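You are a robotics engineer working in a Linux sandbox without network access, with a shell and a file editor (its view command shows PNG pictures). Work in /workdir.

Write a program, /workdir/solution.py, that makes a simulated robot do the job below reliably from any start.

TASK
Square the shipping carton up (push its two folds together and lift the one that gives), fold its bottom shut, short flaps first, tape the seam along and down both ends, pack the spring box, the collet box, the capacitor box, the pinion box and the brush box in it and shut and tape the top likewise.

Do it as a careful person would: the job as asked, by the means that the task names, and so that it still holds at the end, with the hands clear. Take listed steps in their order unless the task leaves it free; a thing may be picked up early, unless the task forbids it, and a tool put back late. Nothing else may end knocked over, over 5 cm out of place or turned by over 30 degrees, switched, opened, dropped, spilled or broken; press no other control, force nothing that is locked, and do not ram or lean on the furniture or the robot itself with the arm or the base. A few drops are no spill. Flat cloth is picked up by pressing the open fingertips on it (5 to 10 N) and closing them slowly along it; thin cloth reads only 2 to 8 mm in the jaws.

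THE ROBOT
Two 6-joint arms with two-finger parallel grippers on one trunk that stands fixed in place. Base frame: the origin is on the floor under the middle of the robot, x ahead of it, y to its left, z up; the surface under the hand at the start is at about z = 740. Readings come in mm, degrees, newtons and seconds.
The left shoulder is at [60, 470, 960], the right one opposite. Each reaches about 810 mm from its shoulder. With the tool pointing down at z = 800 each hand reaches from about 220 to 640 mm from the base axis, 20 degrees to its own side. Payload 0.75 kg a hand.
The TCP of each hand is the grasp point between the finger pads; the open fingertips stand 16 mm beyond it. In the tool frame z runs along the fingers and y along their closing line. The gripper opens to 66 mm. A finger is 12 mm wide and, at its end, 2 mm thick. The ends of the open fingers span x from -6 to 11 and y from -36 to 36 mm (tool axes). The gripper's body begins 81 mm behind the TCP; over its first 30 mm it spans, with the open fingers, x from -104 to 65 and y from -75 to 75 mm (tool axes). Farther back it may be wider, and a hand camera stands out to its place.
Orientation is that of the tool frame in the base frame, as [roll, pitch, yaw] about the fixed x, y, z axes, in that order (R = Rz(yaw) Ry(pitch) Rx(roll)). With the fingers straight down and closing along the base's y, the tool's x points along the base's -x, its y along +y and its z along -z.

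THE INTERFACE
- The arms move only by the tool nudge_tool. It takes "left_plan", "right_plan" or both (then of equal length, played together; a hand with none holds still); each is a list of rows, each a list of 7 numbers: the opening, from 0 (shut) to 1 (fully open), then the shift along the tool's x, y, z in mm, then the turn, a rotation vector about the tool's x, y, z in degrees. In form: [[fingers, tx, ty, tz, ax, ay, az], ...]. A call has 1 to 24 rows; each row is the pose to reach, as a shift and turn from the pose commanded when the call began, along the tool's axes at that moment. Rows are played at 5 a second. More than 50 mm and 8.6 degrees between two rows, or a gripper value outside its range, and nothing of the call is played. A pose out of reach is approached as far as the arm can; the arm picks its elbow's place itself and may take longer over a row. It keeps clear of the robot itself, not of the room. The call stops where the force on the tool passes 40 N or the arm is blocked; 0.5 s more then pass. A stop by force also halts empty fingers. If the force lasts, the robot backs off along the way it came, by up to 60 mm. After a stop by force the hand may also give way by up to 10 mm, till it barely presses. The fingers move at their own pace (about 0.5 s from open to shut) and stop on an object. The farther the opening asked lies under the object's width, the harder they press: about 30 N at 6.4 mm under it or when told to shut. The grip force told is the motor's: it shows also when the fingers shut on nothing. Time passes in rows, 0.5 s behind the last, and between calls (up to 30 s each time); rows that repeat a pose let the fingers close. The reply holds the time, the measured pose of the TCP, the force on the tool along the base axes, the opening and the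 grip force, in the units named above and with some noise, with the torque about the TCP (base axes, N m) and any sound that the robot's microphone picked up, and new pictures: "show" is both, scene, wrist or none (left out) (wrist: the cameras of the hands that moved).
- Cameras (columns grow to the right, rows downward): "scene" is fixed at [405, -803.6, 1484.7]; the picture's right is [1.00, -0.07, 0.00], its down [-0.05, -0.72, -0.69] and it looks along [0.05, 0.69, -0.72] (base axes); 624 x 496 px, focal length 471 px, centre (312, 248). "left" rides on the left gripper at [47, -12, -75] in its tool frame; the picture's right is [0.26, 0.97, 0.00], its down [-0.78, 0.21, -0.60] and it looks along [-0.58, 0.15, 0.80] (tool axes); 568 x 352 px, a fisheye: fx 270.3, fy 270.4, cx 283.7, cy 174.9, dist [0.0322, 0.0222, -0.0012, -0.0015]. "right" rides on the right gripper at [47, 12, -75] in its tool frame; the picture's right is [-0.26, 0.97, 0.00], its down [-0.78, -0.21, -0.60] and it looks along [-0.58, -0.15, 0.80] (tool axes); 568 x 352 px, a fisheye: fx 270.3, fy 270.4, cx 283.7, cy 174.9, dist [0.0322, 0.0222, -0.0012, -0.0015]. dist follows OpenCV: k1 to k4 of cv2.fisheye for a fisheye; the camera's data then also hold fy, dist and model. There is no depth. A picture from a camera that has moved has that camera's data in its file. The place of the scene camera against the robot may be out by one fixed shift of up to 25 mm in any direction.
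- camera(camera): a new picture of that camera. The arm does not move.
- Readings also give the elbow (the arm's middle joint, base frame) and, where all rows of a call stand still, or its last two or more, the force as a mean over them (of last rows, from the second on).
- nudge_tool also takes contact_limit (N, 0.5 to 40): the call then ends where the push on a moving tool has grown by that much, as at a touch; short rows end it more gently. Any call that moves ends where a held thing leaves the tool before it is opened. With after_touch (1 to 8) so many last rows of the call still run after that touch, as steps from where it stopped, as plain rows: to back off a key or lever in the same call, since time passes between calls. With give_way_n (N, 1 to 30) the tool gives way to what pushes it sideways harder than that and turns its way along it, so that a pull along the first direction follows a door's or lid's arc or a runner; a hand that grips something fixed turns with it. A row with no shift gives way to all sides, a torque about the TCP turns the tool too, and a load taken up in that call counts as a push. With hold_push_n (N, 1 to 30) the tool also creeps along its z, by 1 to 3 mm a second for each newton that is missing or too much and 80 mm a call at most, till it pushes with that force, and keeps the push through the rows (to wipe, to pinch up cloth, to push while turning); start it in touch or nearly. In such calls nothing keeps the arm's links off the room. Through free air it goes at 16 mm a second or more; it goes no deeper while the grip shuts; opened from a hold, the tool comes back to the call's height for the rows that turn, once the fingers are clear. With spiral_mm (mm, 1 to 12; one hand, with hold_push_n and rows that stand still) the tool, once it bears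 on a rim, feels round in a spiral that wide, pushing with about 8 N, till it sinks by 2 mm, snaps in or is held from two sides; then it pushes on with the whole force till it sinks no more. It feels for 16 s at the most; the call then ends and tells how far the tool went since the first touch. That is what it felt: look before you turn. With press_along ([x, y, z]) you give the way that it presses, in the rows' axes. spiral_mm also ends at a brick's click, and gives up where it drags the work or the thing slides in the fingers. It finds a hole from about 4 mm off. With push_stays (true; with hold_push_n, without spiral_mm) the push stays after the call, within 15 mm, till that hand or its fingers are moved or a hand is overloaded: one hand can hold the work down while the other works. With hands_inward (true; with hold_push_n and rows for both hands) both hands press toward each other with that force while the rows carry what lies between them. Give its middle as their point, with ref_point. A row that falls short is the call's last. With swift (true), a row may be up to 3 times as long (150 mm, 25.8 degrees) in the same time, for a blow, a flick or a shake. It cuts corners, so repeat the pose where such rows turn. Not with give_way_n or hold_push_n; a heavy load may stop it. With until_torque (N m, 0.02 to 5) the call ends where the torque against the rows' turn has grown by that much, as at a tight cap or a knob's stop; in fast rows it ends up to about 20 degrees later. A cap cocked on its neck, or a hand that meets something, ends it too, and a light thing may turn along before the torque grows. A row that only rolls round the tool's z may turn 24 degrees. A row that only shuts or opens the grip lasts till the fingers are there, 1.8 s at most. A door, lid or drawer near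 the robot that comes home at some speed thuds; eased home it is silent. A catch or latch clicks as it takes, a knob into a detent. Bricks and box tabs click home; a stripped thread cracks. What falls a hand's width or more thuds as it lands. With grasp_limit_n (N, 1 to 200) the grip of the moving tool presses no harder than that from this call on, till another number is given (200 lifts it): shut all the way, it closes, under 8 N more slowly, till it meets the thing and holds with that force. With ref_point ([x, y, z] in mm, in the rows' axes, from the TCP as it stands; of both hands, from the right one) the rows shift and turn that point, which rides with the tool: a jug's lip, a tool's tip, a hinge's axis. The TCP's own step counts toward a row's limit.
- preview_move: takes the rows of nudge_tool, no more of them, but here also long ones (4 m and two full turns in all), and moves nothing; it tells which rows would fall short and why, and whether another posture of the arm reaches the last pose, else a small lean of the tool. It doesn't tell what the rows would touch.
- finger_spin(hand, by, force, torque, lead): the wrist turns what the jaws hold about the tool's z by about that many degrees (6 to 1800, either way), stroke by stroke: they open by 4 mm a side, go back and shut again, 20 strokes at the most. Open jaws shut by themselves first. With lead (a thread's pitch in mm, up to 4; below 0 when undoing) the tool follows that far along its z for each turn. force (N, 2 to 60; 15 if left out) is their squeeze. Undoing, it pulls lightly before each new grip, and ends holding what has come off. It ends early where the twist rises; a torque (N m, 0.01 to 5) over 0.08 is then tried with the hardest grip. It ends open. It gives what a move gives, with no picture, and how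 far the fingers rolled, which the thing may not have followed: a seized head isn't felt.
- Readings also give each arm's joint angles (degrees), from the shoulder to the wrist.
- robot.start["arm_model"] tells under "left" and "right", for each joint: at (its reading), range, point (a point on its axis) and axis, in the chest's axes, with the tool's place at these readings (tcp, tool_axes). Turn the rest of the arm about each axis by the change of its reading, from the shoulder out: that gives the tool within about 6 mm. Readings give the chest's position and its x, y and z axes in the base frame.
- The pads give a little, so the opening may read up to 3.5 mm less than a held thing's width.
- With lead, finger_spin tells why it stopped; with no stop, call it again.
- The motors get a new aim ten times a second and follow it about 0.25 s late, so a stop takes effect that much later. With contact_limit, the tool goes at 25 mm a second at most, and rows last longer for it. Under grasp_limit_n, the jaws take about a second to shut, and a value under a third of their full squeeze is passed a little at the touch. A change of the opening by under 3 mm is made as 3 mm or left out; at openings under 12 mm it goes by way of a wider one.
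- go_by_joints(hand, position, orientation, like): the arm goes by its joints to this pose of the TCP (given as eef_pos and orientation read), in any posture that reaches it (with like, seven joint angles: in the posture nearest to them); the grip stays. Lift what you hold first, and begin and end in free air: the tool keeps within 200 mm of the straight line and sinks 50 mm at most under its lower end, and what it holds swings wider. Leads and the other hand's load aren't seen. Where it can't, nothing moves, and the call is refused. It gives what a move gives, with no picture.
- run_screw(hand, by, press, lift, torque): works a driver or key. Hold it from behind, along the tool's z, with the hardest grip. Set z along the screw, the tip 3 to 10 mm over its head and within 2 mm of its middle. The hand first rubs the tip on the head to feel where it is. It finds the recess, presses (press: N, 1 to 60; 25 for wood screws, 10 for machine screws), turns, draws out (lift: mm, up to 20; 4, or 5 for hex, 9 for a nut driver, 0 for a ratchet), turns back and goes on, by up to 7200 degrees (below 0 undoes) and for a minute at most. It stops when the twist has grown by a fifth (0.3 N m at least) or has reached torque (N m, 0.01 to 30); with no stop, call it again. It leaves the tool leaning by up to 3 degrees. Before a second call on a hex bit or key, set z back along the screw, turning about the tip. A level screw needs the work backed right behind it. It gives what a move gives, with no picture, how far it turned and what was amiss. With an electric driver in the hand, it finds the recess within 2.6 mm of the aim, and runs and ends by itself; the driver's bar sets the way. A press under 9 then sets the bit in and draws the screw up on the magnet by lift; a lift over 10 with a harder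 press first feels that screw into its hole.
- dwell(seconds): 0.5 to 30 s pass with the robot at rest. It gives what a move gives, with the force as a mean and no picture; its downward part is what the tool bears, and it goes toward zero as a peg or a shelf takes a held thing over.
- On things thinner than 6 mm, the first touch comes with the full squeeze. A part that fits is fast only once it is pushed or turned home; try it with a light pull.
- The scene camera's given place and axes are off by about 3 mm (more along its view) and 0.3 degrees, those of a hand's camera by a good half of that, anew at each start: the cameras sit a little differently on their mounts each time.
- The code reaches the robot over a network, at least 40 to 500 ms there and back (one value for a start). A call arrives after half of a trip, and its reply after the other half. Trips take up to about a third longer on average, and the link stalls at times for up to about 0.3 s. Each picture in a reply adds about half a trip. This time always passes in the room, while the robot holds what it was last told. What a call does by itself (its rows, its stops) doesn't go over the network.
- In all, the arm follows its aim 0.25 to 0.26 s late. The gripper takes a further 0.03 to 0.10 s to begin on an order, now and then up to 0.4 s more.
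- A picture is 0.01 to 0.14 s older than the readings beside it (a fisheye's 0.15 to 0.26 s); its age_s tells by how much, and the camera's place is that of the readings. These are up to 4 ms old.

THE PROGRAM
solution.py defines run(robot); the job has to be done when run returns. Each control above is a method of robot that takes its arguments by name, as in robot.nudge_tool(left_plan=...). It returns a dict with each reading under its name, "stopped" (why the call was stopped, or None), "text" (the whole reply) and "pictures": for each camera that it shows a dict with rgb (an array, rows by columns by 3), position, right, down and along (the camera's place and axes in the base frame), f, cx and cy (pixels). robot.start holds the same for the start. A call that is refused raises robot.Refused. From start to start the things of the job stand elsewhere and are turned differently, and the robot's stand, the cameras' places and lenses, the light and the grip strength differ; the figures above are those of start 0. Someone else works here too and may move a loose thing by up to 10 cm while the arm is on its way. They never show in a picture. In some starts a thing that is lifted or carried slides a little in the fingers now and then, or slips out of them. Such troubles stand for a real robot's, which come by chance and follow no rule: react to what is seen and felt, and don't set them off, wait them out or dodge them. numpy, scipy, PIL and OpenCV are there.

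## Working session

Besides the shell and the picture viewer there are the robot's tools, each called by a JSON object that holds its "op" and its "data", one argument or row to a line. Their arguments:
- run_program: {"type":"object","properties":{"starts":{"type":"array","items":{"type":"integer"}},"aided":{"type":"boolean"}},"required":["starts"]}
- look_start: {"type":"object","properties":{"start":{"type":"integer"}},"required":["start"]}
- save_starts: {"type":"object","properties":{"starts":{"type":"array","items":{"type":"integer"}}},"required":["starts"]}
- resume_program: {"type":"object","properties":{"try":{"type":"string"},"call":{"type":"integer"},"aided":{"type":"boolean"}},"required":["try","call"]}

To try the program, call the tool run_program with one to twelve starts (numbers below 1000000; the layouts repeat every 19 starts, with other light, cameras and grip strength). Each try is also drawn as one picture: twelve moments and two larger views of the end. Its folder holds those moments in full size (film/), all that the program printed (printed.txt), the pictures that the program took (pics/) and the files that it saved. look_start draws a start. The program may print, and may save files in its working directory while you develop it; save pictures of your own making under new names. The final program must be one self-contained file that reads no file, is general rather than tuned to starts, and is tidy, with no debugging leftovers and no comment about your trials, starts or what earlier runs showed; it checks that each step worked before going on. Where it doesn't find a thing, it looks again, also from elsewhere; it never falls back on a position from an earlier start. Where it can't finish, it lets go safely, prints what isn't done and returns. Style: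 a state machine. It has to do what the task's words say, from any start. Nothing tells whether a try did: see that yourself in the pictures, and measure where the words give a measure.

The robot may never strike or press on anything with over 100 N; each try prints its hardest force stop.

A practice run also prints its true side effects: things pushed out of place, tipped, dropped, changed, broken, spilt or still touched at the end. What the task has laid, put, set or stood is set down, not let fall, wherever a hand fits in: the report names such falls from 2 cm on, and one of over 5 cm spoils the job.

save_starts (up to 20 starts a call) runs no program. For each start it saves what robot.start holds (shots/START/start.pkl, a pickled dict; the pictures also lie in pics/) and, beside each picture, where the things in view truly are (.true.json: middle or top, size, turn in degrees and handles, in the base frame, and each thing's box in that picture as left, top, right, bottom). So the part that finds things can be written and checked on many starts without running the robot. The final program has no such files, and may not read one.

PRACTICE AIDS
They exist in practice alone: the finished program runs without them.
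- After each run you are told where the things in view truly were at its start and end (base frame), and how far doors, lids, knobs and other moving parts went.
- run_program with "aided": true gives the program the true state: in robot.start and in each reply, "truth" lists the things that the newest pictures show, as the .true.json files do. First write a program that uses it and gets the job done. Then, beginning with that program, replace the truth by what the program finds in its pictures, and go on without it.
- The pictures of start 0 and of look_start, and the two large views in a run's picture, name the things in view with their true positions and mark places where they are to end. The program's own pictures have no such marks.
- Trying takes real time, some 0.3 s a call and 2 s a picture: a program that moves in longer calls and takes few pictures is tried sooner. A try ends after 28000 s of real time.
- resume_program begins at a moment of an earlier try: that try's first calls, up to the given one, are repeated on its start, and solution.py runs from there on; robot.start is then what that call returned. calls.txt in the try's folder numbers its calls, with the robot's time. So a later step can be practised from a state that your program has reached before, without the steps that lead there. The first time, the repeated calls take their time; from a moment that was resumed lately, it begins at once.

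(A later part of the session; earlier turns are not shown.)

View /workdir/view/s0.png

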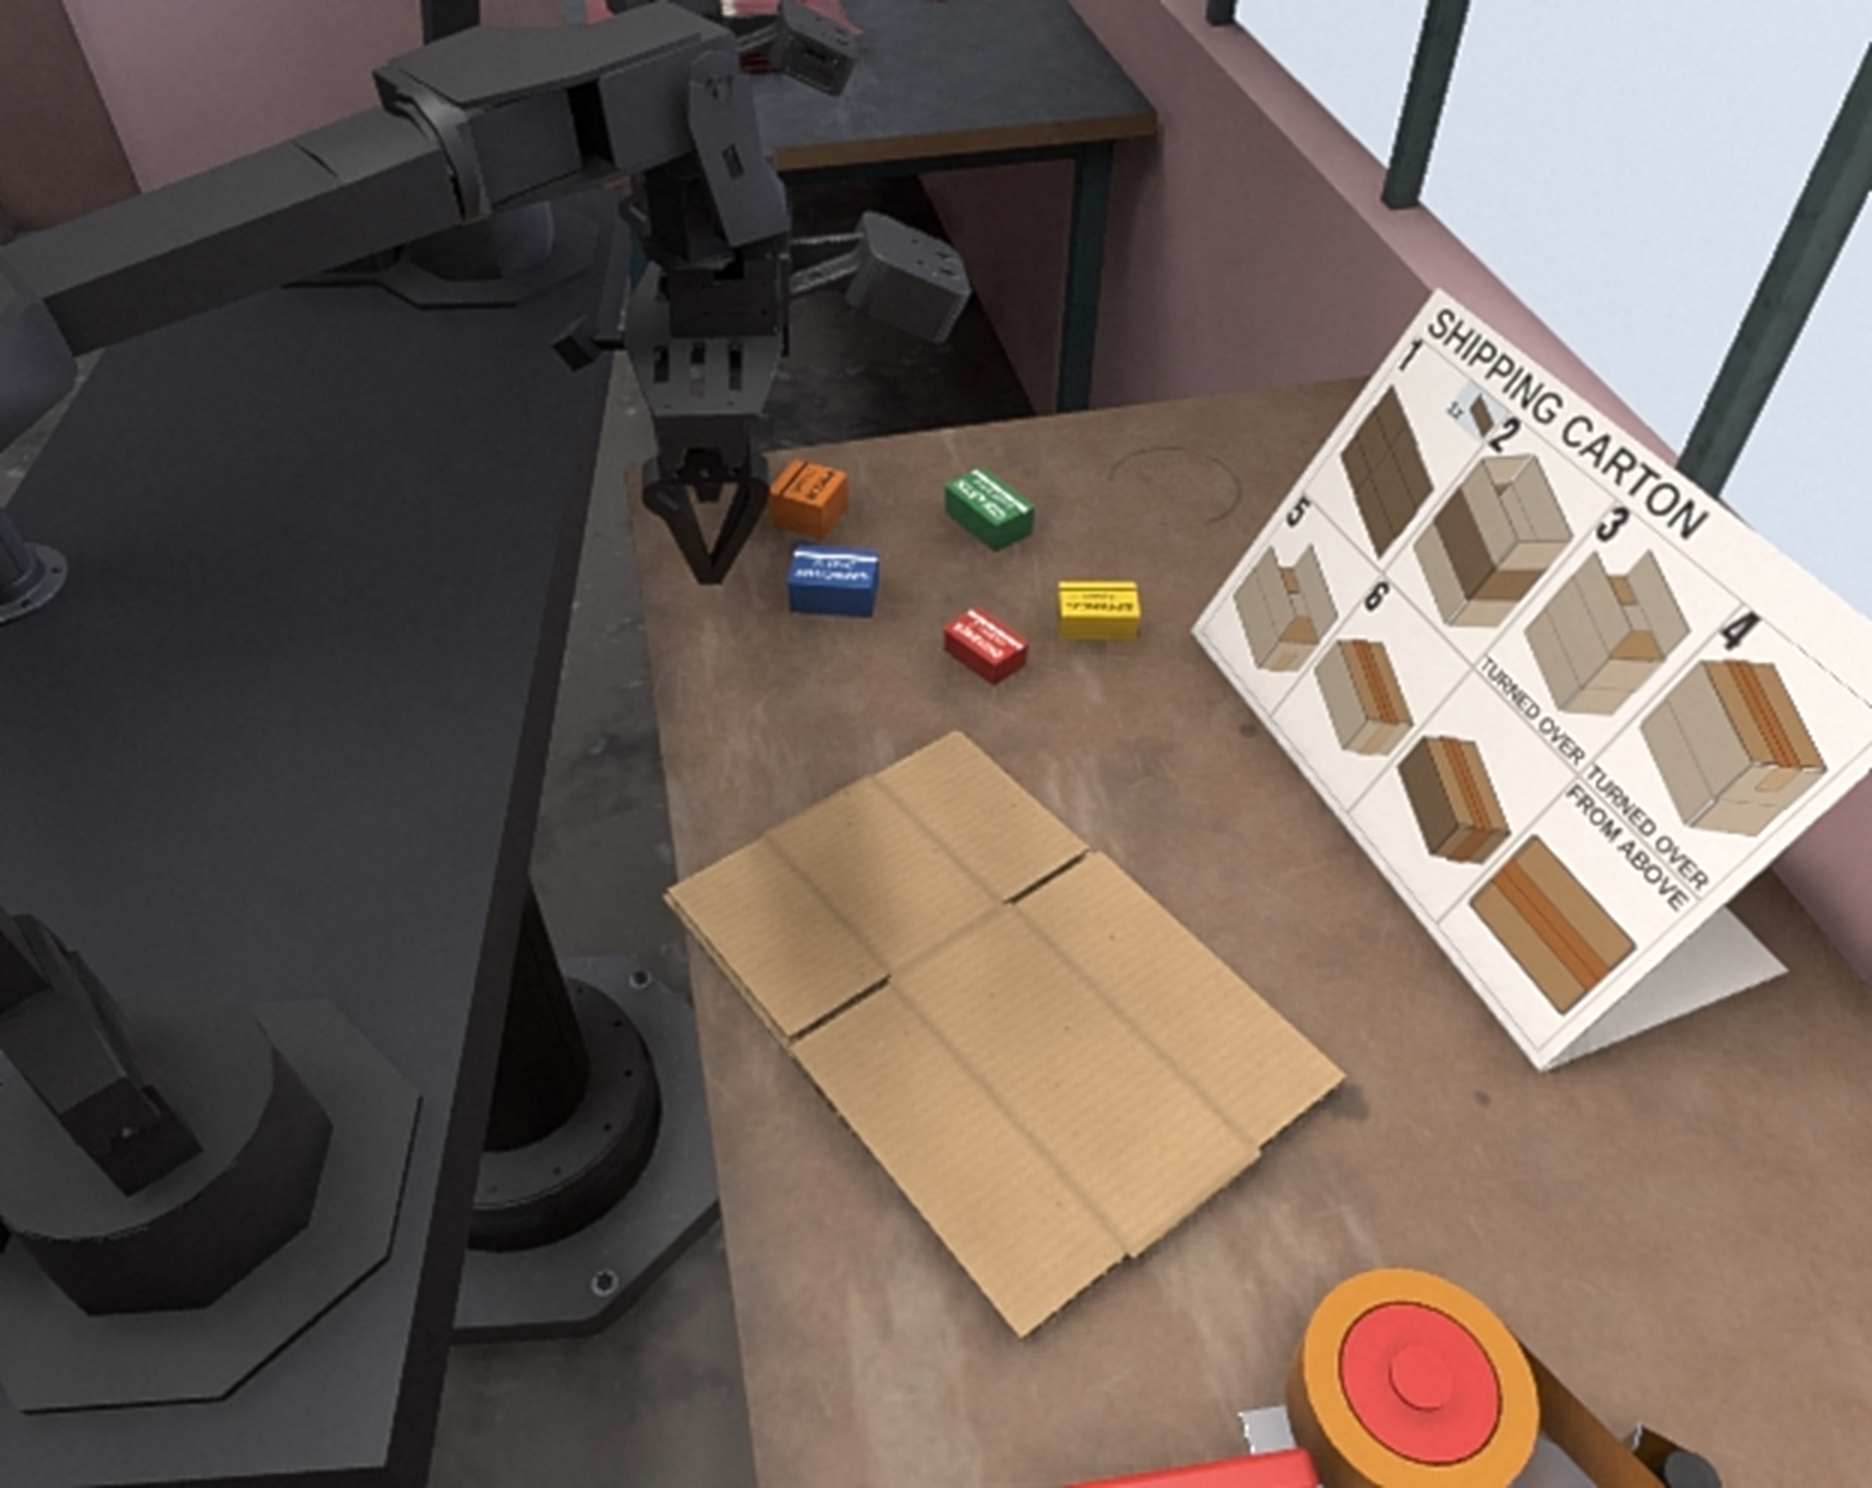

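View /workdir/view/m0.png

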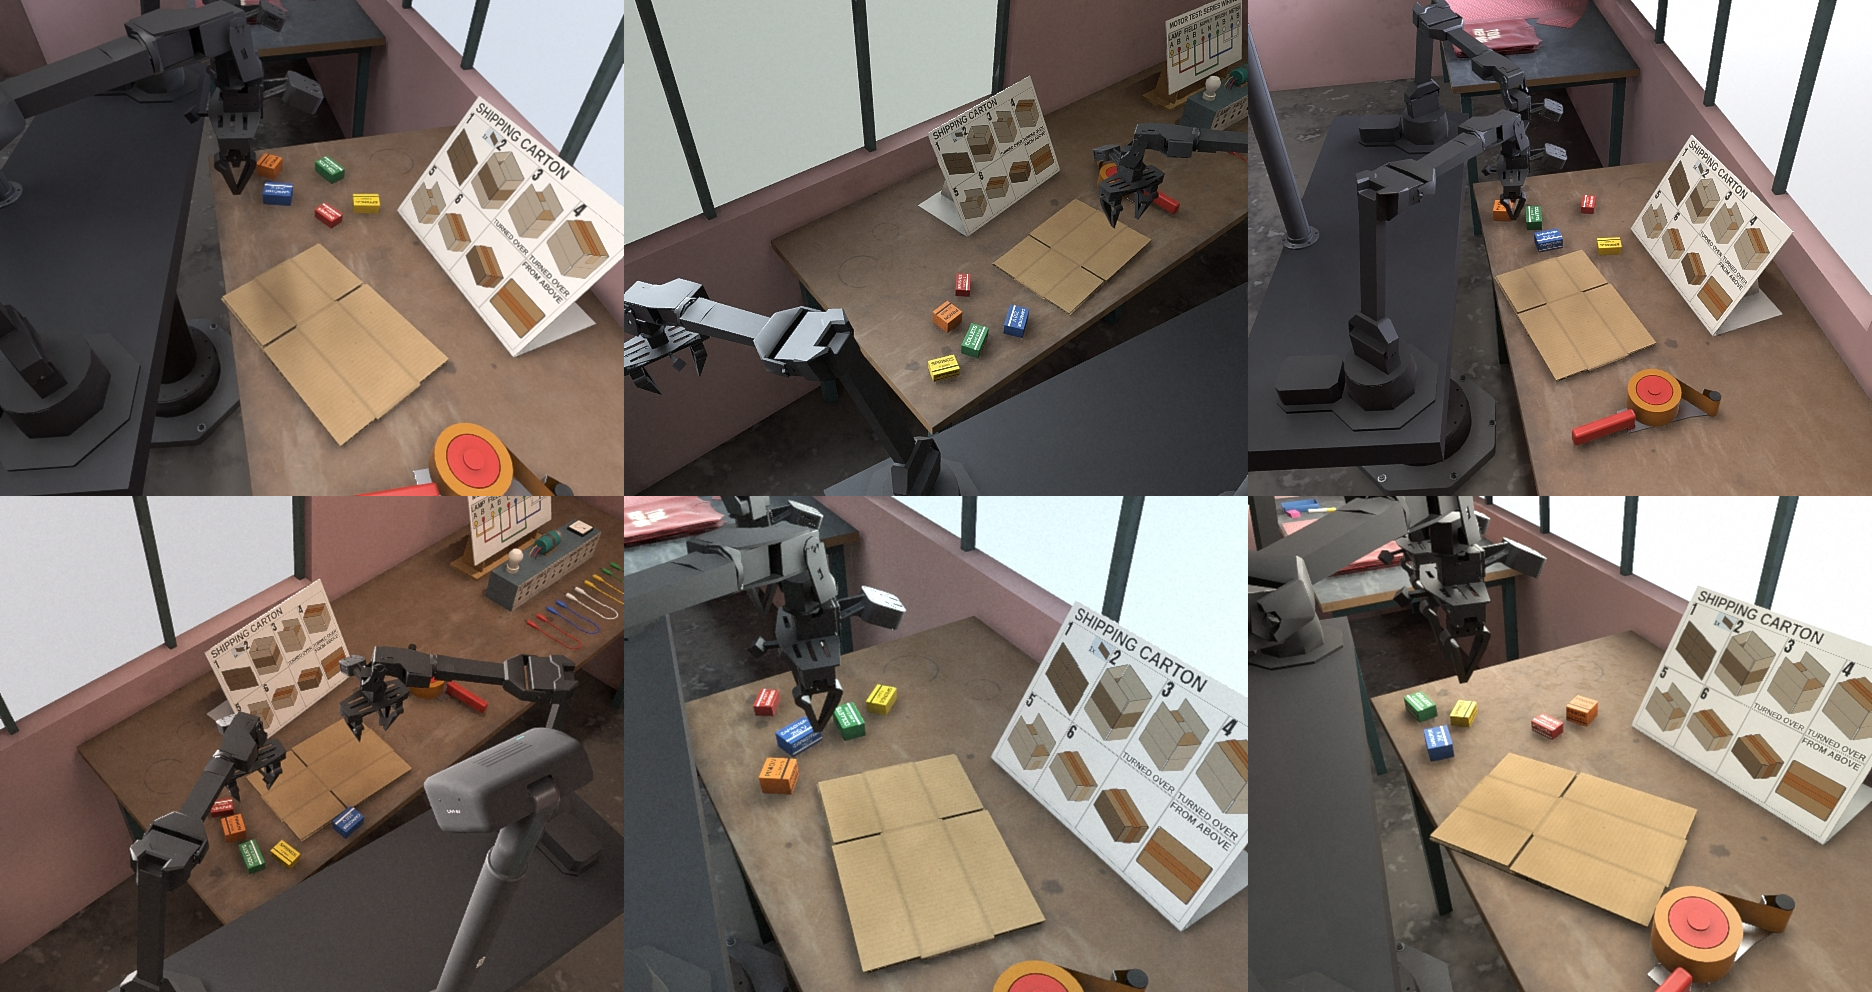

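View /workdir/view/m6.png

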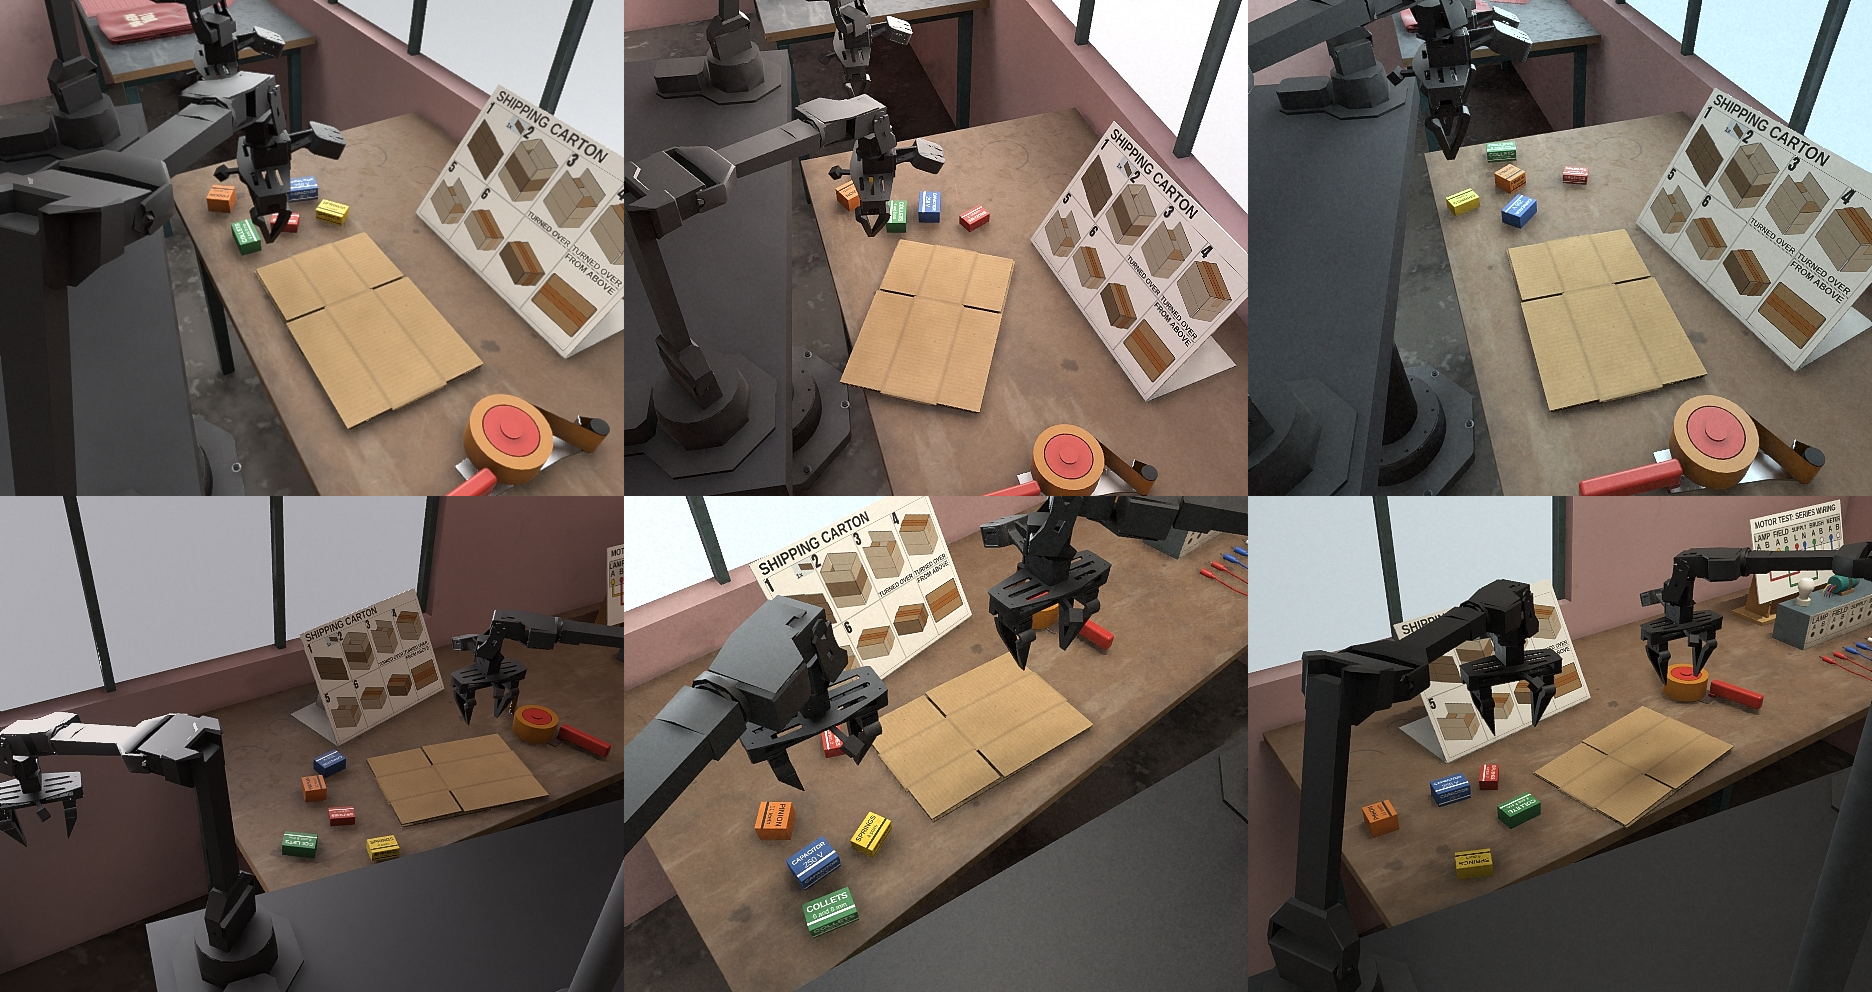

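```bash
cd /workdir && python3 -c "
import json,pickle,glob
for i in range(19):
    th={}
    for c in ['scene','left','right']:
        for t in json.load(open(f'shots/{i}/pics/000_{c}.true.json'))['things']:
            th[t['name']]=t
    d=pickle.load(open(f'shots/{i}/start.pkl','rb'))
    print(i,'L',d['left_eef_pos'],'R',d['right_eef_pos'],'chest',d['chest position'],'shoulders',d['arm_model']['left']['point'][1],d['arm_model']['right']['point'][1], 'cam',d['pictures']['scene']['position'],d['pictures']['scene']['f'])
    s=''
    for n,t in th.items():
        if 'flap' in n or 'wall' in n or 'inside' in n: continue
        s+=f\"  {n[:9]} {[int(v) for v in t.get('centre',t.get('top'))]} {int(t.get('yaw',0))}\"
        if 'box' not in n: s+=str(t['size'])
    print(s)
"; python3 -c "
import json
for i in [2,5]:
  for c in ['scene']:
    for t in json.load(open(f'/workdir/shots/{i}/pics/000_{c}.true.json'))['things']:
        if ' box' not in t['name']: print(t)
"
```

```text
0 L [288.2, 27.4, 1059.2] R [327.8, -259.9, 1074.2] chest [0.0, -0.0, 960.1] shoulders [60.0, 470.0, 0.0] [60.0, -470.0, 0.0] cam [ 405.  -803.6 1484.7] 471.0
  shipping  [422, -254, 742] -56[220.0, 96.0, 4.0]  spring bo [583, 19, 753] 175  collet bo [509, 152, 755] 123  capacitor [377, 64, 756] 170  pinion bo [358, 172, 758] -117  brush box [491, -15, 752] 129
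1 L [419.6, 762.5, 978.5] R [367.2, -197.7, 992.0] chest [0.0, 0.0, 960.0] shoulders [60.0, 470.0, 0.0] [60.0, -470.0, 0.0] cam [-383.5  692.4 1911.2] 639.2
  shipping  [499, -151, 742] -73[220.0, 96.0, 4.0]  spring bo [354, 261, 753] -102  collet bo [385, 162, 755] -50  capacitor [387, 47, 756] 134  pinion bo [475, 183, 758] 106  brush box [551, 96, 752] -33
2 L [332.4, 121.4, 992.7] R [321.8, -144.3, 1022.1] chest [-0.0, -0.1, 960.0] shoulders [60.0, 470.0, 0.0] [60.0, -470.0, 0.0] cam [  334.4 -1326.8  1902.6] 681.4
  shipping  [418, -123, 742] -68[220.0, 96.0, 4.0]  spring bo [561, 25, 753] -179  collet bo [368, 153, 755] -89  capacitor [404, 54, 756] 13  pinion bo [285, 187, 758] 83  brush box [524, 211, 752] -101
3 L [338.7, 98.8, 1005.0] R [304.1, -180.7, 1066.8] chest [0.1, -0.1, 960.0] shoulders [60.0, 470.0, 0.0] [60.0, -470.0, 0.0] cam [-454.6  462.8 2175.2] 681.4
  shipping  [446, -96, 742] -85[220.0, 96.0, 4.0]  spring bo [297, 55, 753] -163  collet bo [335, 126, 755] -10  capacitor [292, -123, 756] 103  pinion bo [427, 125, 758] 165  brush box [501, 120, 752] 69
4 L [342.5, 89.0, 1010.6] R [348.9, -230.5, 1015.4] chest [-0.1, 0.1, 960.0] shoulders [60.0, 470.0, 0.0] [60.0, -470.0, 0.0] cam [ 240.8 -853.3 1468.3] 627.6
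  shipping  [471, -193, 742] -95[220.0, 96.0, 4.0]  spring bo [531, 100, 753] -130  collet bo [452, 56, 755] 92  capacitor [357, 45, 756] 25  pinion bo [302, -48, 758] 63  brush box [323, 176, 752] -115
5 L [333.0, 119.4, 1035.1] R [325.1, -137.6, 1054.6] chest [-0.0, -0.0, 960.1] shoulders [60.0, 470.0, 0.0] [60.0, -470.0, 0.0] cam [ 240.7 -748.2 1363.9] 524.4
  shipping  [411, -121, 742] -48[220.0, 96.0, 4.0]  spring bo [374, 194, 753] 61  collet bo [292, 251, 755] -73  capacitor [305, 105, 756] 89  pinion bo [607, 109, 758] -51  brush box [522, 89, 752] -60
6 L [320.5, 148.8, 1012.2] R [338.4, -97.2, 967.2] chest [0.1, -0.1, 960.1] shoulders [60.0, 470.0, 0.0] [60.0, -470.0, 0.0] cam [ 237.5 -675.6 1452.5] 516.5
  shipping  [468, -57, 742] -81[220.0, 96.0, 4.0]  spring bo [525, 141, 753] -42  collet bo [333, 118, 755] 95  capacitor [486, 237, 756] -6  pinion bo [308, 254, 758] 154  brush box [421, 142, 752] 155
7 L [341.1, 92.7, 1025.7] R [342.5, -238.9, 1001.8] chest [-0.1, -0.1, 960.1] shoulders [60.0, 470.0, 0.0] [60.0, -470.0, 0.0] cam [  322.1 -1045.4  1772.4] 681.4
  spring bo [344, 177, 753] -82  collet bo [399, 8, 755] -98  capacitor [473, 26, 756] -100  pinion bo [307, 87, 758] -149  brush box [564, -20, 752] -151
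8 L [322.4, 146.0, 994.1] R [306.4, -176.3, 1074.2] chest [-0.0, -0.0, 959.9] shoulders [60.0, 470.0, 0.0] [60.0, -470.0, 0.0] cam [ 350.3 -797.4 1414.9] 513.9
  spring bo [289, 111, 753] -153  collet bo [384, 300, 755] -1  capacitor [406, 57, 756] -128  pinion bo [396, 176, 758] 40  brush box [547, 176, 752] -16
9 L [311.4, 728.8, 974.9] R [331.7, -119.2, 1020.2] chest [0.2, -0.1, 959.9] shoulders [60.0, 470.0, 0.0] [60.0, -470.0, 0.0] cam [-585.9  581.1 1772. ] 660.4
  spring bo [281, 104, 753] -96  collet bo [345, 268, 755] 63  capacitor [580, 114, 756] 108  pinion bo [503, 182, 758] -7  brush box [401, 151, 752] 77
10 L [318.2, 154.6, 1031.7] R [319.3, -151.5, 1065.9] chest [-0.2, 0.0, 960.1] shoulders [60.0, 470.0, 0.0] [60.0, -470.0, 0.0] cam [ -59.8  221.6 1520.4] 549.4
  shipping  [471, -106, 742] -86[220.0, 96.0, 4.0]  spring bo [365, 93, 753] -57  collet bo [280, 202, 755] -97  capacitor [365, 192, 756] -81  pinion bo [465, 216, 758] 149  brush box [578, 66, 752] 164
11 L [335.1, 111.7, 1010.9] R [395.3, -242.1, 986.5] chest [0.0, -0.3, 960.1] shoulders [60.0, 470.0, 0.0] [60.0, -470.0, 0.0] cam [-512.6  456.4 1546.9] 681.4
  shipping  [456, -153, 742] -71[220.0, 96.0, 4.0]  spring bo [329, 196, 753] 74  collet bo [425, 69, 755] 102  capacitor [542, 163, 756] -89  pinion bo [513, 307, 758] 4  brush box [552, 78, 752] 154  red tape  [657, -518, 769] 24[307.0, 125.0, 58.0]
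12 L [350.4, 37.9, 1008.9] R [436.5, -371.4, 989.1] chest [-0.0, 0.1, 960.1] shoulders [60.0, 470.0, 0.0] [60.0, -470.0, 0.0] cam [-189.1  336.3 1754.3] 681.4
  shipping  [449, -268, 742] -82[220.0, 96.0, 4.0]  spring bo [457, 69, 753] 81  collet bo [375, 127, 755] -21  capacitor [316, 30, 756] 90  pinion bo [400, -22, 758] 121  brush box [567, -12, 752] 170  red tape  [676, -638, 769] 2[307.0, 125.0, 58.0]
13 L [342.5, 85.4, 969.5] R [416.0, -239.1, 983.9] chest [0.0, -0.0, 960.1] shoulders [60.0, 470.0, 0.0] [60.0, -470.0, 0.0] cam [-124.6  262.9 1496.5] 654.8
  shipping  [468, -157, 742] -81[220.0, 96.0, 4.0]  spring bo [299, 15, 753] -166  collet bo [334, 137, 755] 130  capacitor [383, 19, 756] -81  pinion bo [474, 189, 758] -179  brush box [493, 88, 752] -100  red tape  [552, -537, 769] 14[307.0, 125.0, 58.0]
14 L [315.7, 160.7, 1062.4] R [274.5, -90.7, 1069.9] chest [0.1, 0.1, 959.9] shoulders [60.0, 470.0, 0.0] [60.0, -470.0, 0.0] cam [ 363.8 -690.7 1391.1] 543.6
  spring bo [302, 197, 753] 113  collet bo [303, 300, 755] -41  capacitor [405, 155, 756] -81  pinion bo [529, 182, 758] 48  brush box [299, 96, 752] 173
15 L [272.4, 98.6, 1055.6] R [313.5, -163.6, 1033.5] chest [0.1, 0.1, 959.9] shoulders [60.0, 470.0, 0.0] [60.0, -470.0, 0.0] cam [ 444.5 -753.1 1488.3] 532.1
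  spring bo [331, 90, 753] 2  collet bo [566, 96, 755] 117  capacitor [478, 195, 756] -23  pinion bo [328, 183, 758] -26  brush box [438, 68, 752] 55
16 L [342.8, 84.2, 1000.2] R [364.3, -279.3, 1001.5] chest [0.0, 0.1, 959.9] shoulders [60.0, 470.0, 0.0] [60.0, -470.0, 0.0] cam [ 198.9 -875.2 1878.4] 681.4
  shipping  [496, -186, 742] -73[220.0, 96.0, 4.0]  spring bo [493, 232, 753] -134  collet bo [298, 104, 755] 137  capacitor [464, 4, 756] 71  pinion bo [289, 193, 758] 21  brush box [348, -7, 752] -83
17 L [389.9, 149.1, 967.0] R [324.8, -138.8, 1059.1] chest [-0.0, 0.0, 959.9] shoulders [60.0, 470.0, 0.0] [60.0, -470.0, 0.0] cam [ 317.7 -679.6 1423.3] 508.2
  shipping  [362, -101, 742] -66[220.0, 96.0, 4.0]  spring bo [317, 106, 753] -157  collet bo [554, 73, 755] -72  capacitor [430, 112, 756] -74  pinion bo [512, 170, 758] 71  brush box [421, 228, 752] 12
18 L [352.4, 224.3, 1009.1] R [339.2, -95.5, 993.6] chest [-0.1, -0.0, 960.0] shoulders [60.0, 470.0, 0.0] [60.0, -470.0, 0.0] cam [ 339.7 -632.8 1410. ] 518.1
  shipping  [463, -45, 742] -90[220.0, 96.0, 4.0]  spring bo [440, 269, 753] -82  collet bo [370, 283, 755] -106  capacitor [462, 148, 756] -169  pinion bo [515, 281, 758] -7  brush box [593, 277, 752] 98
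{'name': 'shipping carton', 'centre': [418.0, -123.0, 742.0], 'size': [220.0, 96.0, 4.0], 'yaw': -68.0, 'tilt': 0, 'foot_top_z': [740.0, 743.0]}
{'name': 'shipping carton inside', 'top': [379.0, -138.0, 818.0], 'size': [208.0, 138.0], 'yaw': -68.0}
{'name': 'shipping carton left bottom flap', 'centre': [328.0, -121.0, 748.0], 'handles': [[310.0, -154.0, 749.0]], 'moves': 'turns', 'axis': [0.37, -0.93, 0.03], 'pivot': [364.0, -107.0, 748.0], 'now': 0.0, 'shut_open': [90.0, 0.0], 'box': [248, 268, 299, 313]}
{'name': 'shipping carton front bottom flap', 'centre': [338.0, -155.0, 742.0], 'handles': [[297.0, -133.0, 742.0]], 'moves': 'turns', 'axis': [-0.37, 0.93, 0.0], 'pivot': [373.0, -141.0, 742.0], 'now': 0.0, 'shut_open': [90.0, 0.0], 'box': [246, 277, 297, 336]}
{'name': 'shipping carton left wall', 'centre': [405.0, -90.0, 748.0], 'moves': 'turns', 'axis': [-0.93, -0.37, 0.0], 'pivot': [433.0, -160.0, 749.0], 'now': 2.0, 'shut_open': [90.0, 0.0], 'box': [275, 257, 332, 303]}
{'name': 'shipping carton back bottom flap', 'centre': [394.0, -294.0, 751.0], 'handles': [[380.0, -338.0, 751.0]], 'moves': 'turns', 'axis': [0.37, -0.93, 0.0], 'pivot': [429.0, -280.0, 751.0], 'now': 0.0, 'shut_open': [90.0, 0.0], 'box': [269, 305, 340, 381]}
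{'name': 'shipping carton left top flap', 'centre': [481.0, -59.0, 748.0], 'handles': [[509.0, -48.0, 748.0]], 'moves': 'turns', 'axis': [-0.37, 0.93, -0.03], 'pivot': [446.0, -73.0, 748.0], 'now': 0.0, 'shut_open': [90.0, 0.0], 'box': [308, 250, 360, 292]}
{'name': 'shipping carton back wall', 'centre': [474.0, -262.0, 751.0], 'moves': 'turns', 'axis': [-0.93, -0.37, 0.0], 'pivot': [515.0, -364.0, 749.0], 'now': 178.0, 'shut_open': [90.0, 0.0], 'box': [298, 292, 380, 370]}
{'name': 'shipping carton front top flap', 'centre': [498.0, -90.0, 742.0], 'handles': [[526.0, -79.0, 742.0]], 'moves': 'turns', 'axis': [0.37, -0.93, 0.0], 'pivot': [463.0, -105.0, 742.0], 'now': 0.0, 'shut_open': [90.0, 0.0]}
{'name': 'shipping carton right bottom flap', 'centre': [411.0, -325.0, 744.0], 'handles': [[374.0, -314.0, 744.0]], 'moves': 'turns', 'axis': [-0.37, 0.93, -0.03], 'pivot': [446.0, -311.0, 744.0], 'now': -0.0, 'shut_open': [90.0, 0.0], 'box': [310, 369, 340, 381]}
{'name': 'shipping carton right wall', 'centre': [487.0, -294.0, 744.0], 'moves': 'turns', 'axis': [-0.93, -0.37, 0.0], 'pivot': [459.0, -225.0, 743.0], 'now': 2.0, 'shut_open': [90.0, 0.0], 'box': [342, 357, 378, 371]}
{'name': 'shipping carton', 'centre': [411.0, -121.0, 742.0], 'size': [220.0, 96.0, 4.0], 'yaw': -48.0, 'tilt': 0, 'foot_top_z': [740.0, 743.0]}
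{'name': 'shipping carton inside', 'top': [380.0, -150.0, 818.0], 'size': [208.0, 138.0], 'yaw': -48.0}
{'name': 'shipping carton left bottom flap', 'centre': [326.0, -151.0, 748.0], 'handles': [[320.0, -189.0, 749.0]], 'moves': 'turns', 'axis': [0.67, -0.74, 0.03], 'pivot': [354.0, -125.0, 748.0], 'now': 0.0, 'shut_open': [90.0, 0.0], 'box': [183, 310, 285, 371]}
{'name': 'shipping carton left wall', 'centre': [387.0, -95.0, 748.0], 'moves': 'turns', 'axis': [-0.74, -0.67, 0.0], 'pivot': [438.0, -151.0, 749.0], 'now': 2.0, 'shut_open': [90.0, 0.0], 'box': [209, 279, 311, 338]}
{'name': 'shipping carton front bottom flap', 'centre': [347.0, -179.0, 742.0], 'handles': [[301.0, -173.0, 742.0]], 'moves': 'turns', 'axis': [-0.67, 0.74, 0.0], 'pivot': [375.0, -154.0, 742.0], 'now': 0.0, 'shut_open': [90.0, 0.0], 'box': [182, 341, 302, 394]}
{'name': 'shipping carton left top flap', 'centre': [448.0, -40.0, 748.0], 'handles': [[470.0, -20.0, 748.0]], 'moves': 'turns', 'axis': [-0.67, 0.74, -0.03], 'pivot': [420.0, -65.0, 748.0], 'now': 0.0, 'shut_open': [90.0, 0.0], 'box': [240, 257, 329, 302]}
{'name': 'shipping carton front top flap', 'centre': [474.0, -63.0, 742.0], 'handles': [[496.0, -43.0, 742.0]], 'moves': 'turns', 'axis': [0.67, -0.74, 0.0], 'pivot': [446.0, -89.0, 742.0], 'now': 0.0, 'shut_open': [90.0, 0.0], 'box': [311, 279, 331, 302]}
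{'name': 'shipping carton back bottom flap', 'centre': [448.0, -290.0, 751.0], 'handles': [[450.0, -337.0, 751.0]], 'moves': 'turns', 'axis': [0.67, -0.74, 0.0], 'pivot': [476.0, -264.0, 751.0], 'now': 0.0, 'shut_open': [90.0, 0.0], 'box': [262, 339, 417, 432]}
{'name': 'shipping carton back wall', 'centre': [512.0, -232.0, 751.0], 'moves': 'turns', 'axis': [-0.74, -0.67, 0.0], 'pivot': [586.0, -313.0, 749.0], 'now': 178.0, 'shut_open': [90.0, 0.0], 'box': [284, 301, 439, 391]}
{'name': 'shipping carton right bottom flap', 'centre': [475.0, -313.0, 744.0], 'handles': [[436.0, -316.0, 744.0]], 'moves': 'turns', 'axis': [-0.67, 0.74, -0.03], 'pivot': [503.0, -288.0, 744.0], 'now': -0.0, 'shut_open': [90.0, 0.0], 'box': [305, 392, 417, 431]}
{'name': 'shipping carton back top flap', 'centre': [576.0, -174.0, 751.0], 'handles': [[598.0, -154.0, 751.0]], 'moves': 'turns', 'axis': [-0.67, 0.74, 0.0], 'pivot': [547.0, -199.0, 751.0], 'now': 0.0, 'shut_open': [90.0, 0.0], 'box': [314, 276, 449, 344]}
```

{"op": "look_start", "data": {
  "start": 2
}}

```text
clock: 0.0
left_eef_pos: [332.4, 121.4, 992.7]
left_orientation: [179.0, -0.7, 179.9]
left_force: [-0.7, -0.6, -0.4]
left_ft_torque: [0.01, 0.06, 0.03]
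left_opening: 65.9
left_grasp_force: 0.2
left_joint angles: [52.0, 17.9, 0.0, 78.7, 0.0, 84.6, 51.9]
left_elbow: [152.0, 353.1, 1226.9]
right_eef_pos: [321.8, -144.3, 1022.1]
right_orientation: [-179.0, -0.7, -179.7]
right_force: [-0.6, 0.1, 0.2]
right_ft_torque: [0.03, -0.06, -0.03]
right_opening: 65.9
right_grasp_force: 0.0
right_joint angles: [51.2, 12.5, 0.0, 81.0, 0.0, 87.8, 50.9]
right_elbow: [137.0, -374.0, 1240.0]
chest position: [-0.0, -0.1, 960.0]
chest axes: [[1.0, 0.0004, 0.0], [-0.0004, 1.0, 0.0], [0.0, 0.0, 1.0]]
pictures: runs/002_start2/pics/000_scene.png, runs/002_start2/pics/000_right.png, runs/002_start2/pics/000_left.png
```

View /workdir/runs/002_start2/pics/000_scene.png

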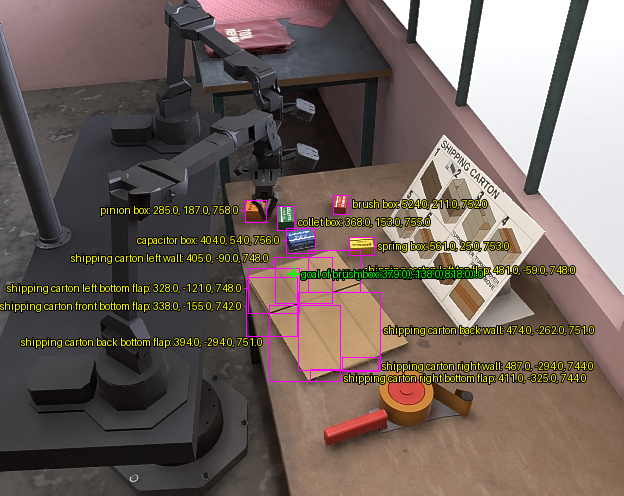

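```bash
cd /workdir && python3 -c "
import json
for i in [11,12,13,18]:
  for c in ['scene']:
    for t in json.load(open(f'/workdir/shots/{i}/pics/000_{c}.true.json'))['things']:
        if 'tape' in t['name'] or 'carton' not in t['name'] and ' box' not in t['name']: print(i,t)
"; python3 -c "
from PIL import Image
ims=[Image.open(f'shots/{i}/pics/000_scene.png') for i in range(12,19)]
M=Image.new('RGB',(624*3,496*2))
for j,im in enumerate(ims[0:6]):
    M.paste(im,((j%3)*624,(j//3)*496))
M.save('view/m12.png')
"
```

```text
11 {'name': 'red tape gun', 'centre': [657.0, -518.0, 769.0], 'size': [307.0, 125.0, 58.0], 'yaw': 24.0, 'tilt': 0, 'foot_top_z': [740.0, 798.0], 'handles': [[579.0, -572.0, 769.0]], 'box': [414, 168, 516, 213]}
12 {'name': 'red tape gun', 'centre': [676.0, -638.0, 769.0], 'size': [307.0, 125.0, 58.0], 'yaw': 2.0, 'tilt': 0, 'foot_top_z': [740.0, 798.0], 'handles': [[583.0, -658.0, 769.0]], 'box': [343, 71, 437, 151]}
13 {'name': 'red tape gun', 'centre': [552.0, -537.0, 769.0], 'size': [307.0, 125.0, 58.0], 'yaw': 14.0, 'tilt': 0, 'foot_top_z': [740.0, 798.0], 'handles': [[465.0, -576.0, 769.0]], 'box': [447, 118, 585, 200]}
```

View /workdir/view/m12.png

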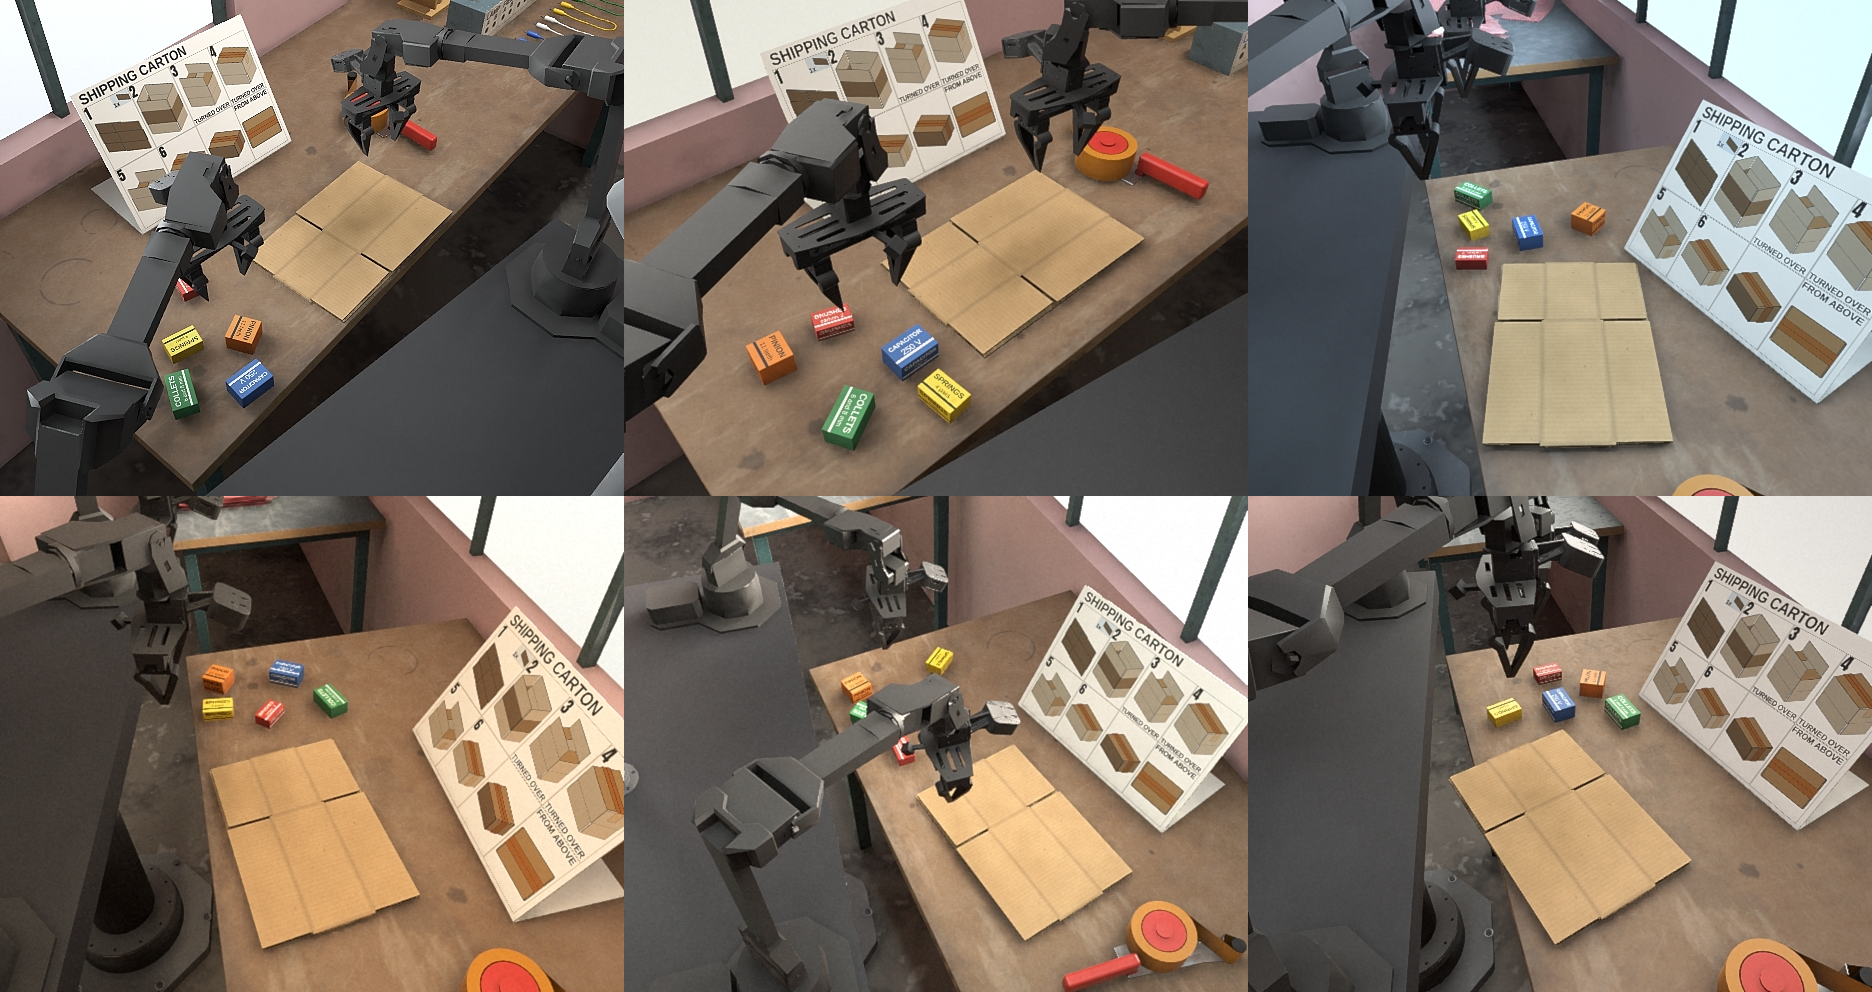

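```bash
mkdir -p /workdir/dev && cd /workdir
cat > solution.py <<'EOF'
import numpy as np, os, sys
from scipy.spatial.transform import Rotation as Rot, Slerp

def rpy(o): return Rot.from_euler('xyz', o, degrees=True).as_matrix()
def unit(v): v=np.asarray(v,float); return v/np.linalg.norm(v)
def frame(z, y):
    z=unit(z); y=np.asarray(y,float); y=unit(y-z*(y@z)); return np.c_[np.cross(y,z),y,z]
class Arm:
    def __init__(s, robot, name):
        s.r=robot; s.n=name
        s.p=np.array(robot.start[name+'_eef_pos']); s.R=rpy(robot.start[name+'_orientation']); s.g=1.0
    def go(s,p,R,g=None,step=40,ang=8,**kw):
        p=np.asarray(p,float); g=s.g if g is None else g
        rv=Rot.from_matrix(s.R.T@R).as_rotvec(degrees=True); d=s.R.T@(p-s.p)
        n=int(max(1,np.ceil(np.linalg.norm(d)/step),np.ceil(np.linalg.norm(rv)/ang)))
        rows=[[g,*(d*k/n),*(rv*k/n)] for k in range(1,n+1)]
        rep=s.r.nudge_tool(**{s.n+'_plan':[[float(v) for v in r] for r in rows]},**kw)
        s.p,s.R,s.g=p,R,g
        print(s.n,'cmd',p.round(1),'got',rep[s.n+'_eef_pos'],'rot err',Rot.from_matrix(rpy(rep[s.n+'_orientation'])@R.T).as_rotvec(degrees=True).round(1),'F',rep[s.n+'_force'],rep['stopped'],rep['clock'])
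        return rep
def run(robot):
    print(os.getcwd(), os.listdir('.'))
    print([k for k in dir(robot) if not k.startswith('_')])
    R=Arm(robot,'right'); L=Arm(robot,'left')
    rep=R.go([480,-250,1000],frame([0.5,0,-1],[0,1,0]),show='wrist')
    print(rep['text']); print(rep.keys())
    for t in rep['truth']: print(t)
    rep=R.go([420,-520,980],frame([-0.3,0,-1],[0,1,0]),show='wrist')
    for t in rep['truth']: print(t)
    rep=R.go([520,-520,880],frame([-0.2,0,-1],[0,1,0]),show='wrist')
    rep=R.go([590,-520,850],frame([0,0,-1],[0,1,0]),show='wrist')
    rep=R.go([590,-430,860],frame([0,0,-1],[1,0,0]),show='wrist')
    rep=R.go([590,-430,800],frame([0,0,-1],[1,0,0]),show='wrist')
    rep=R.go([590,-430,900],frame([0,0,-1],[1,0,0]))
    rep=R.go([590,-530,900],frame([0,0,-1],[0,1,0]))
    rep=R.go([590,-650,860],frame([0,0,-1],[-1,0,0]),show='wrist')
    rep=R.go([590,-650,800],frame([0,0,-1],[-1,0,0]),show='both')
    print(robot.preview_move(right_plan=[[1,0,0,-500,0,0,0]])['text'])
EOF
```

```text
(no output)
```

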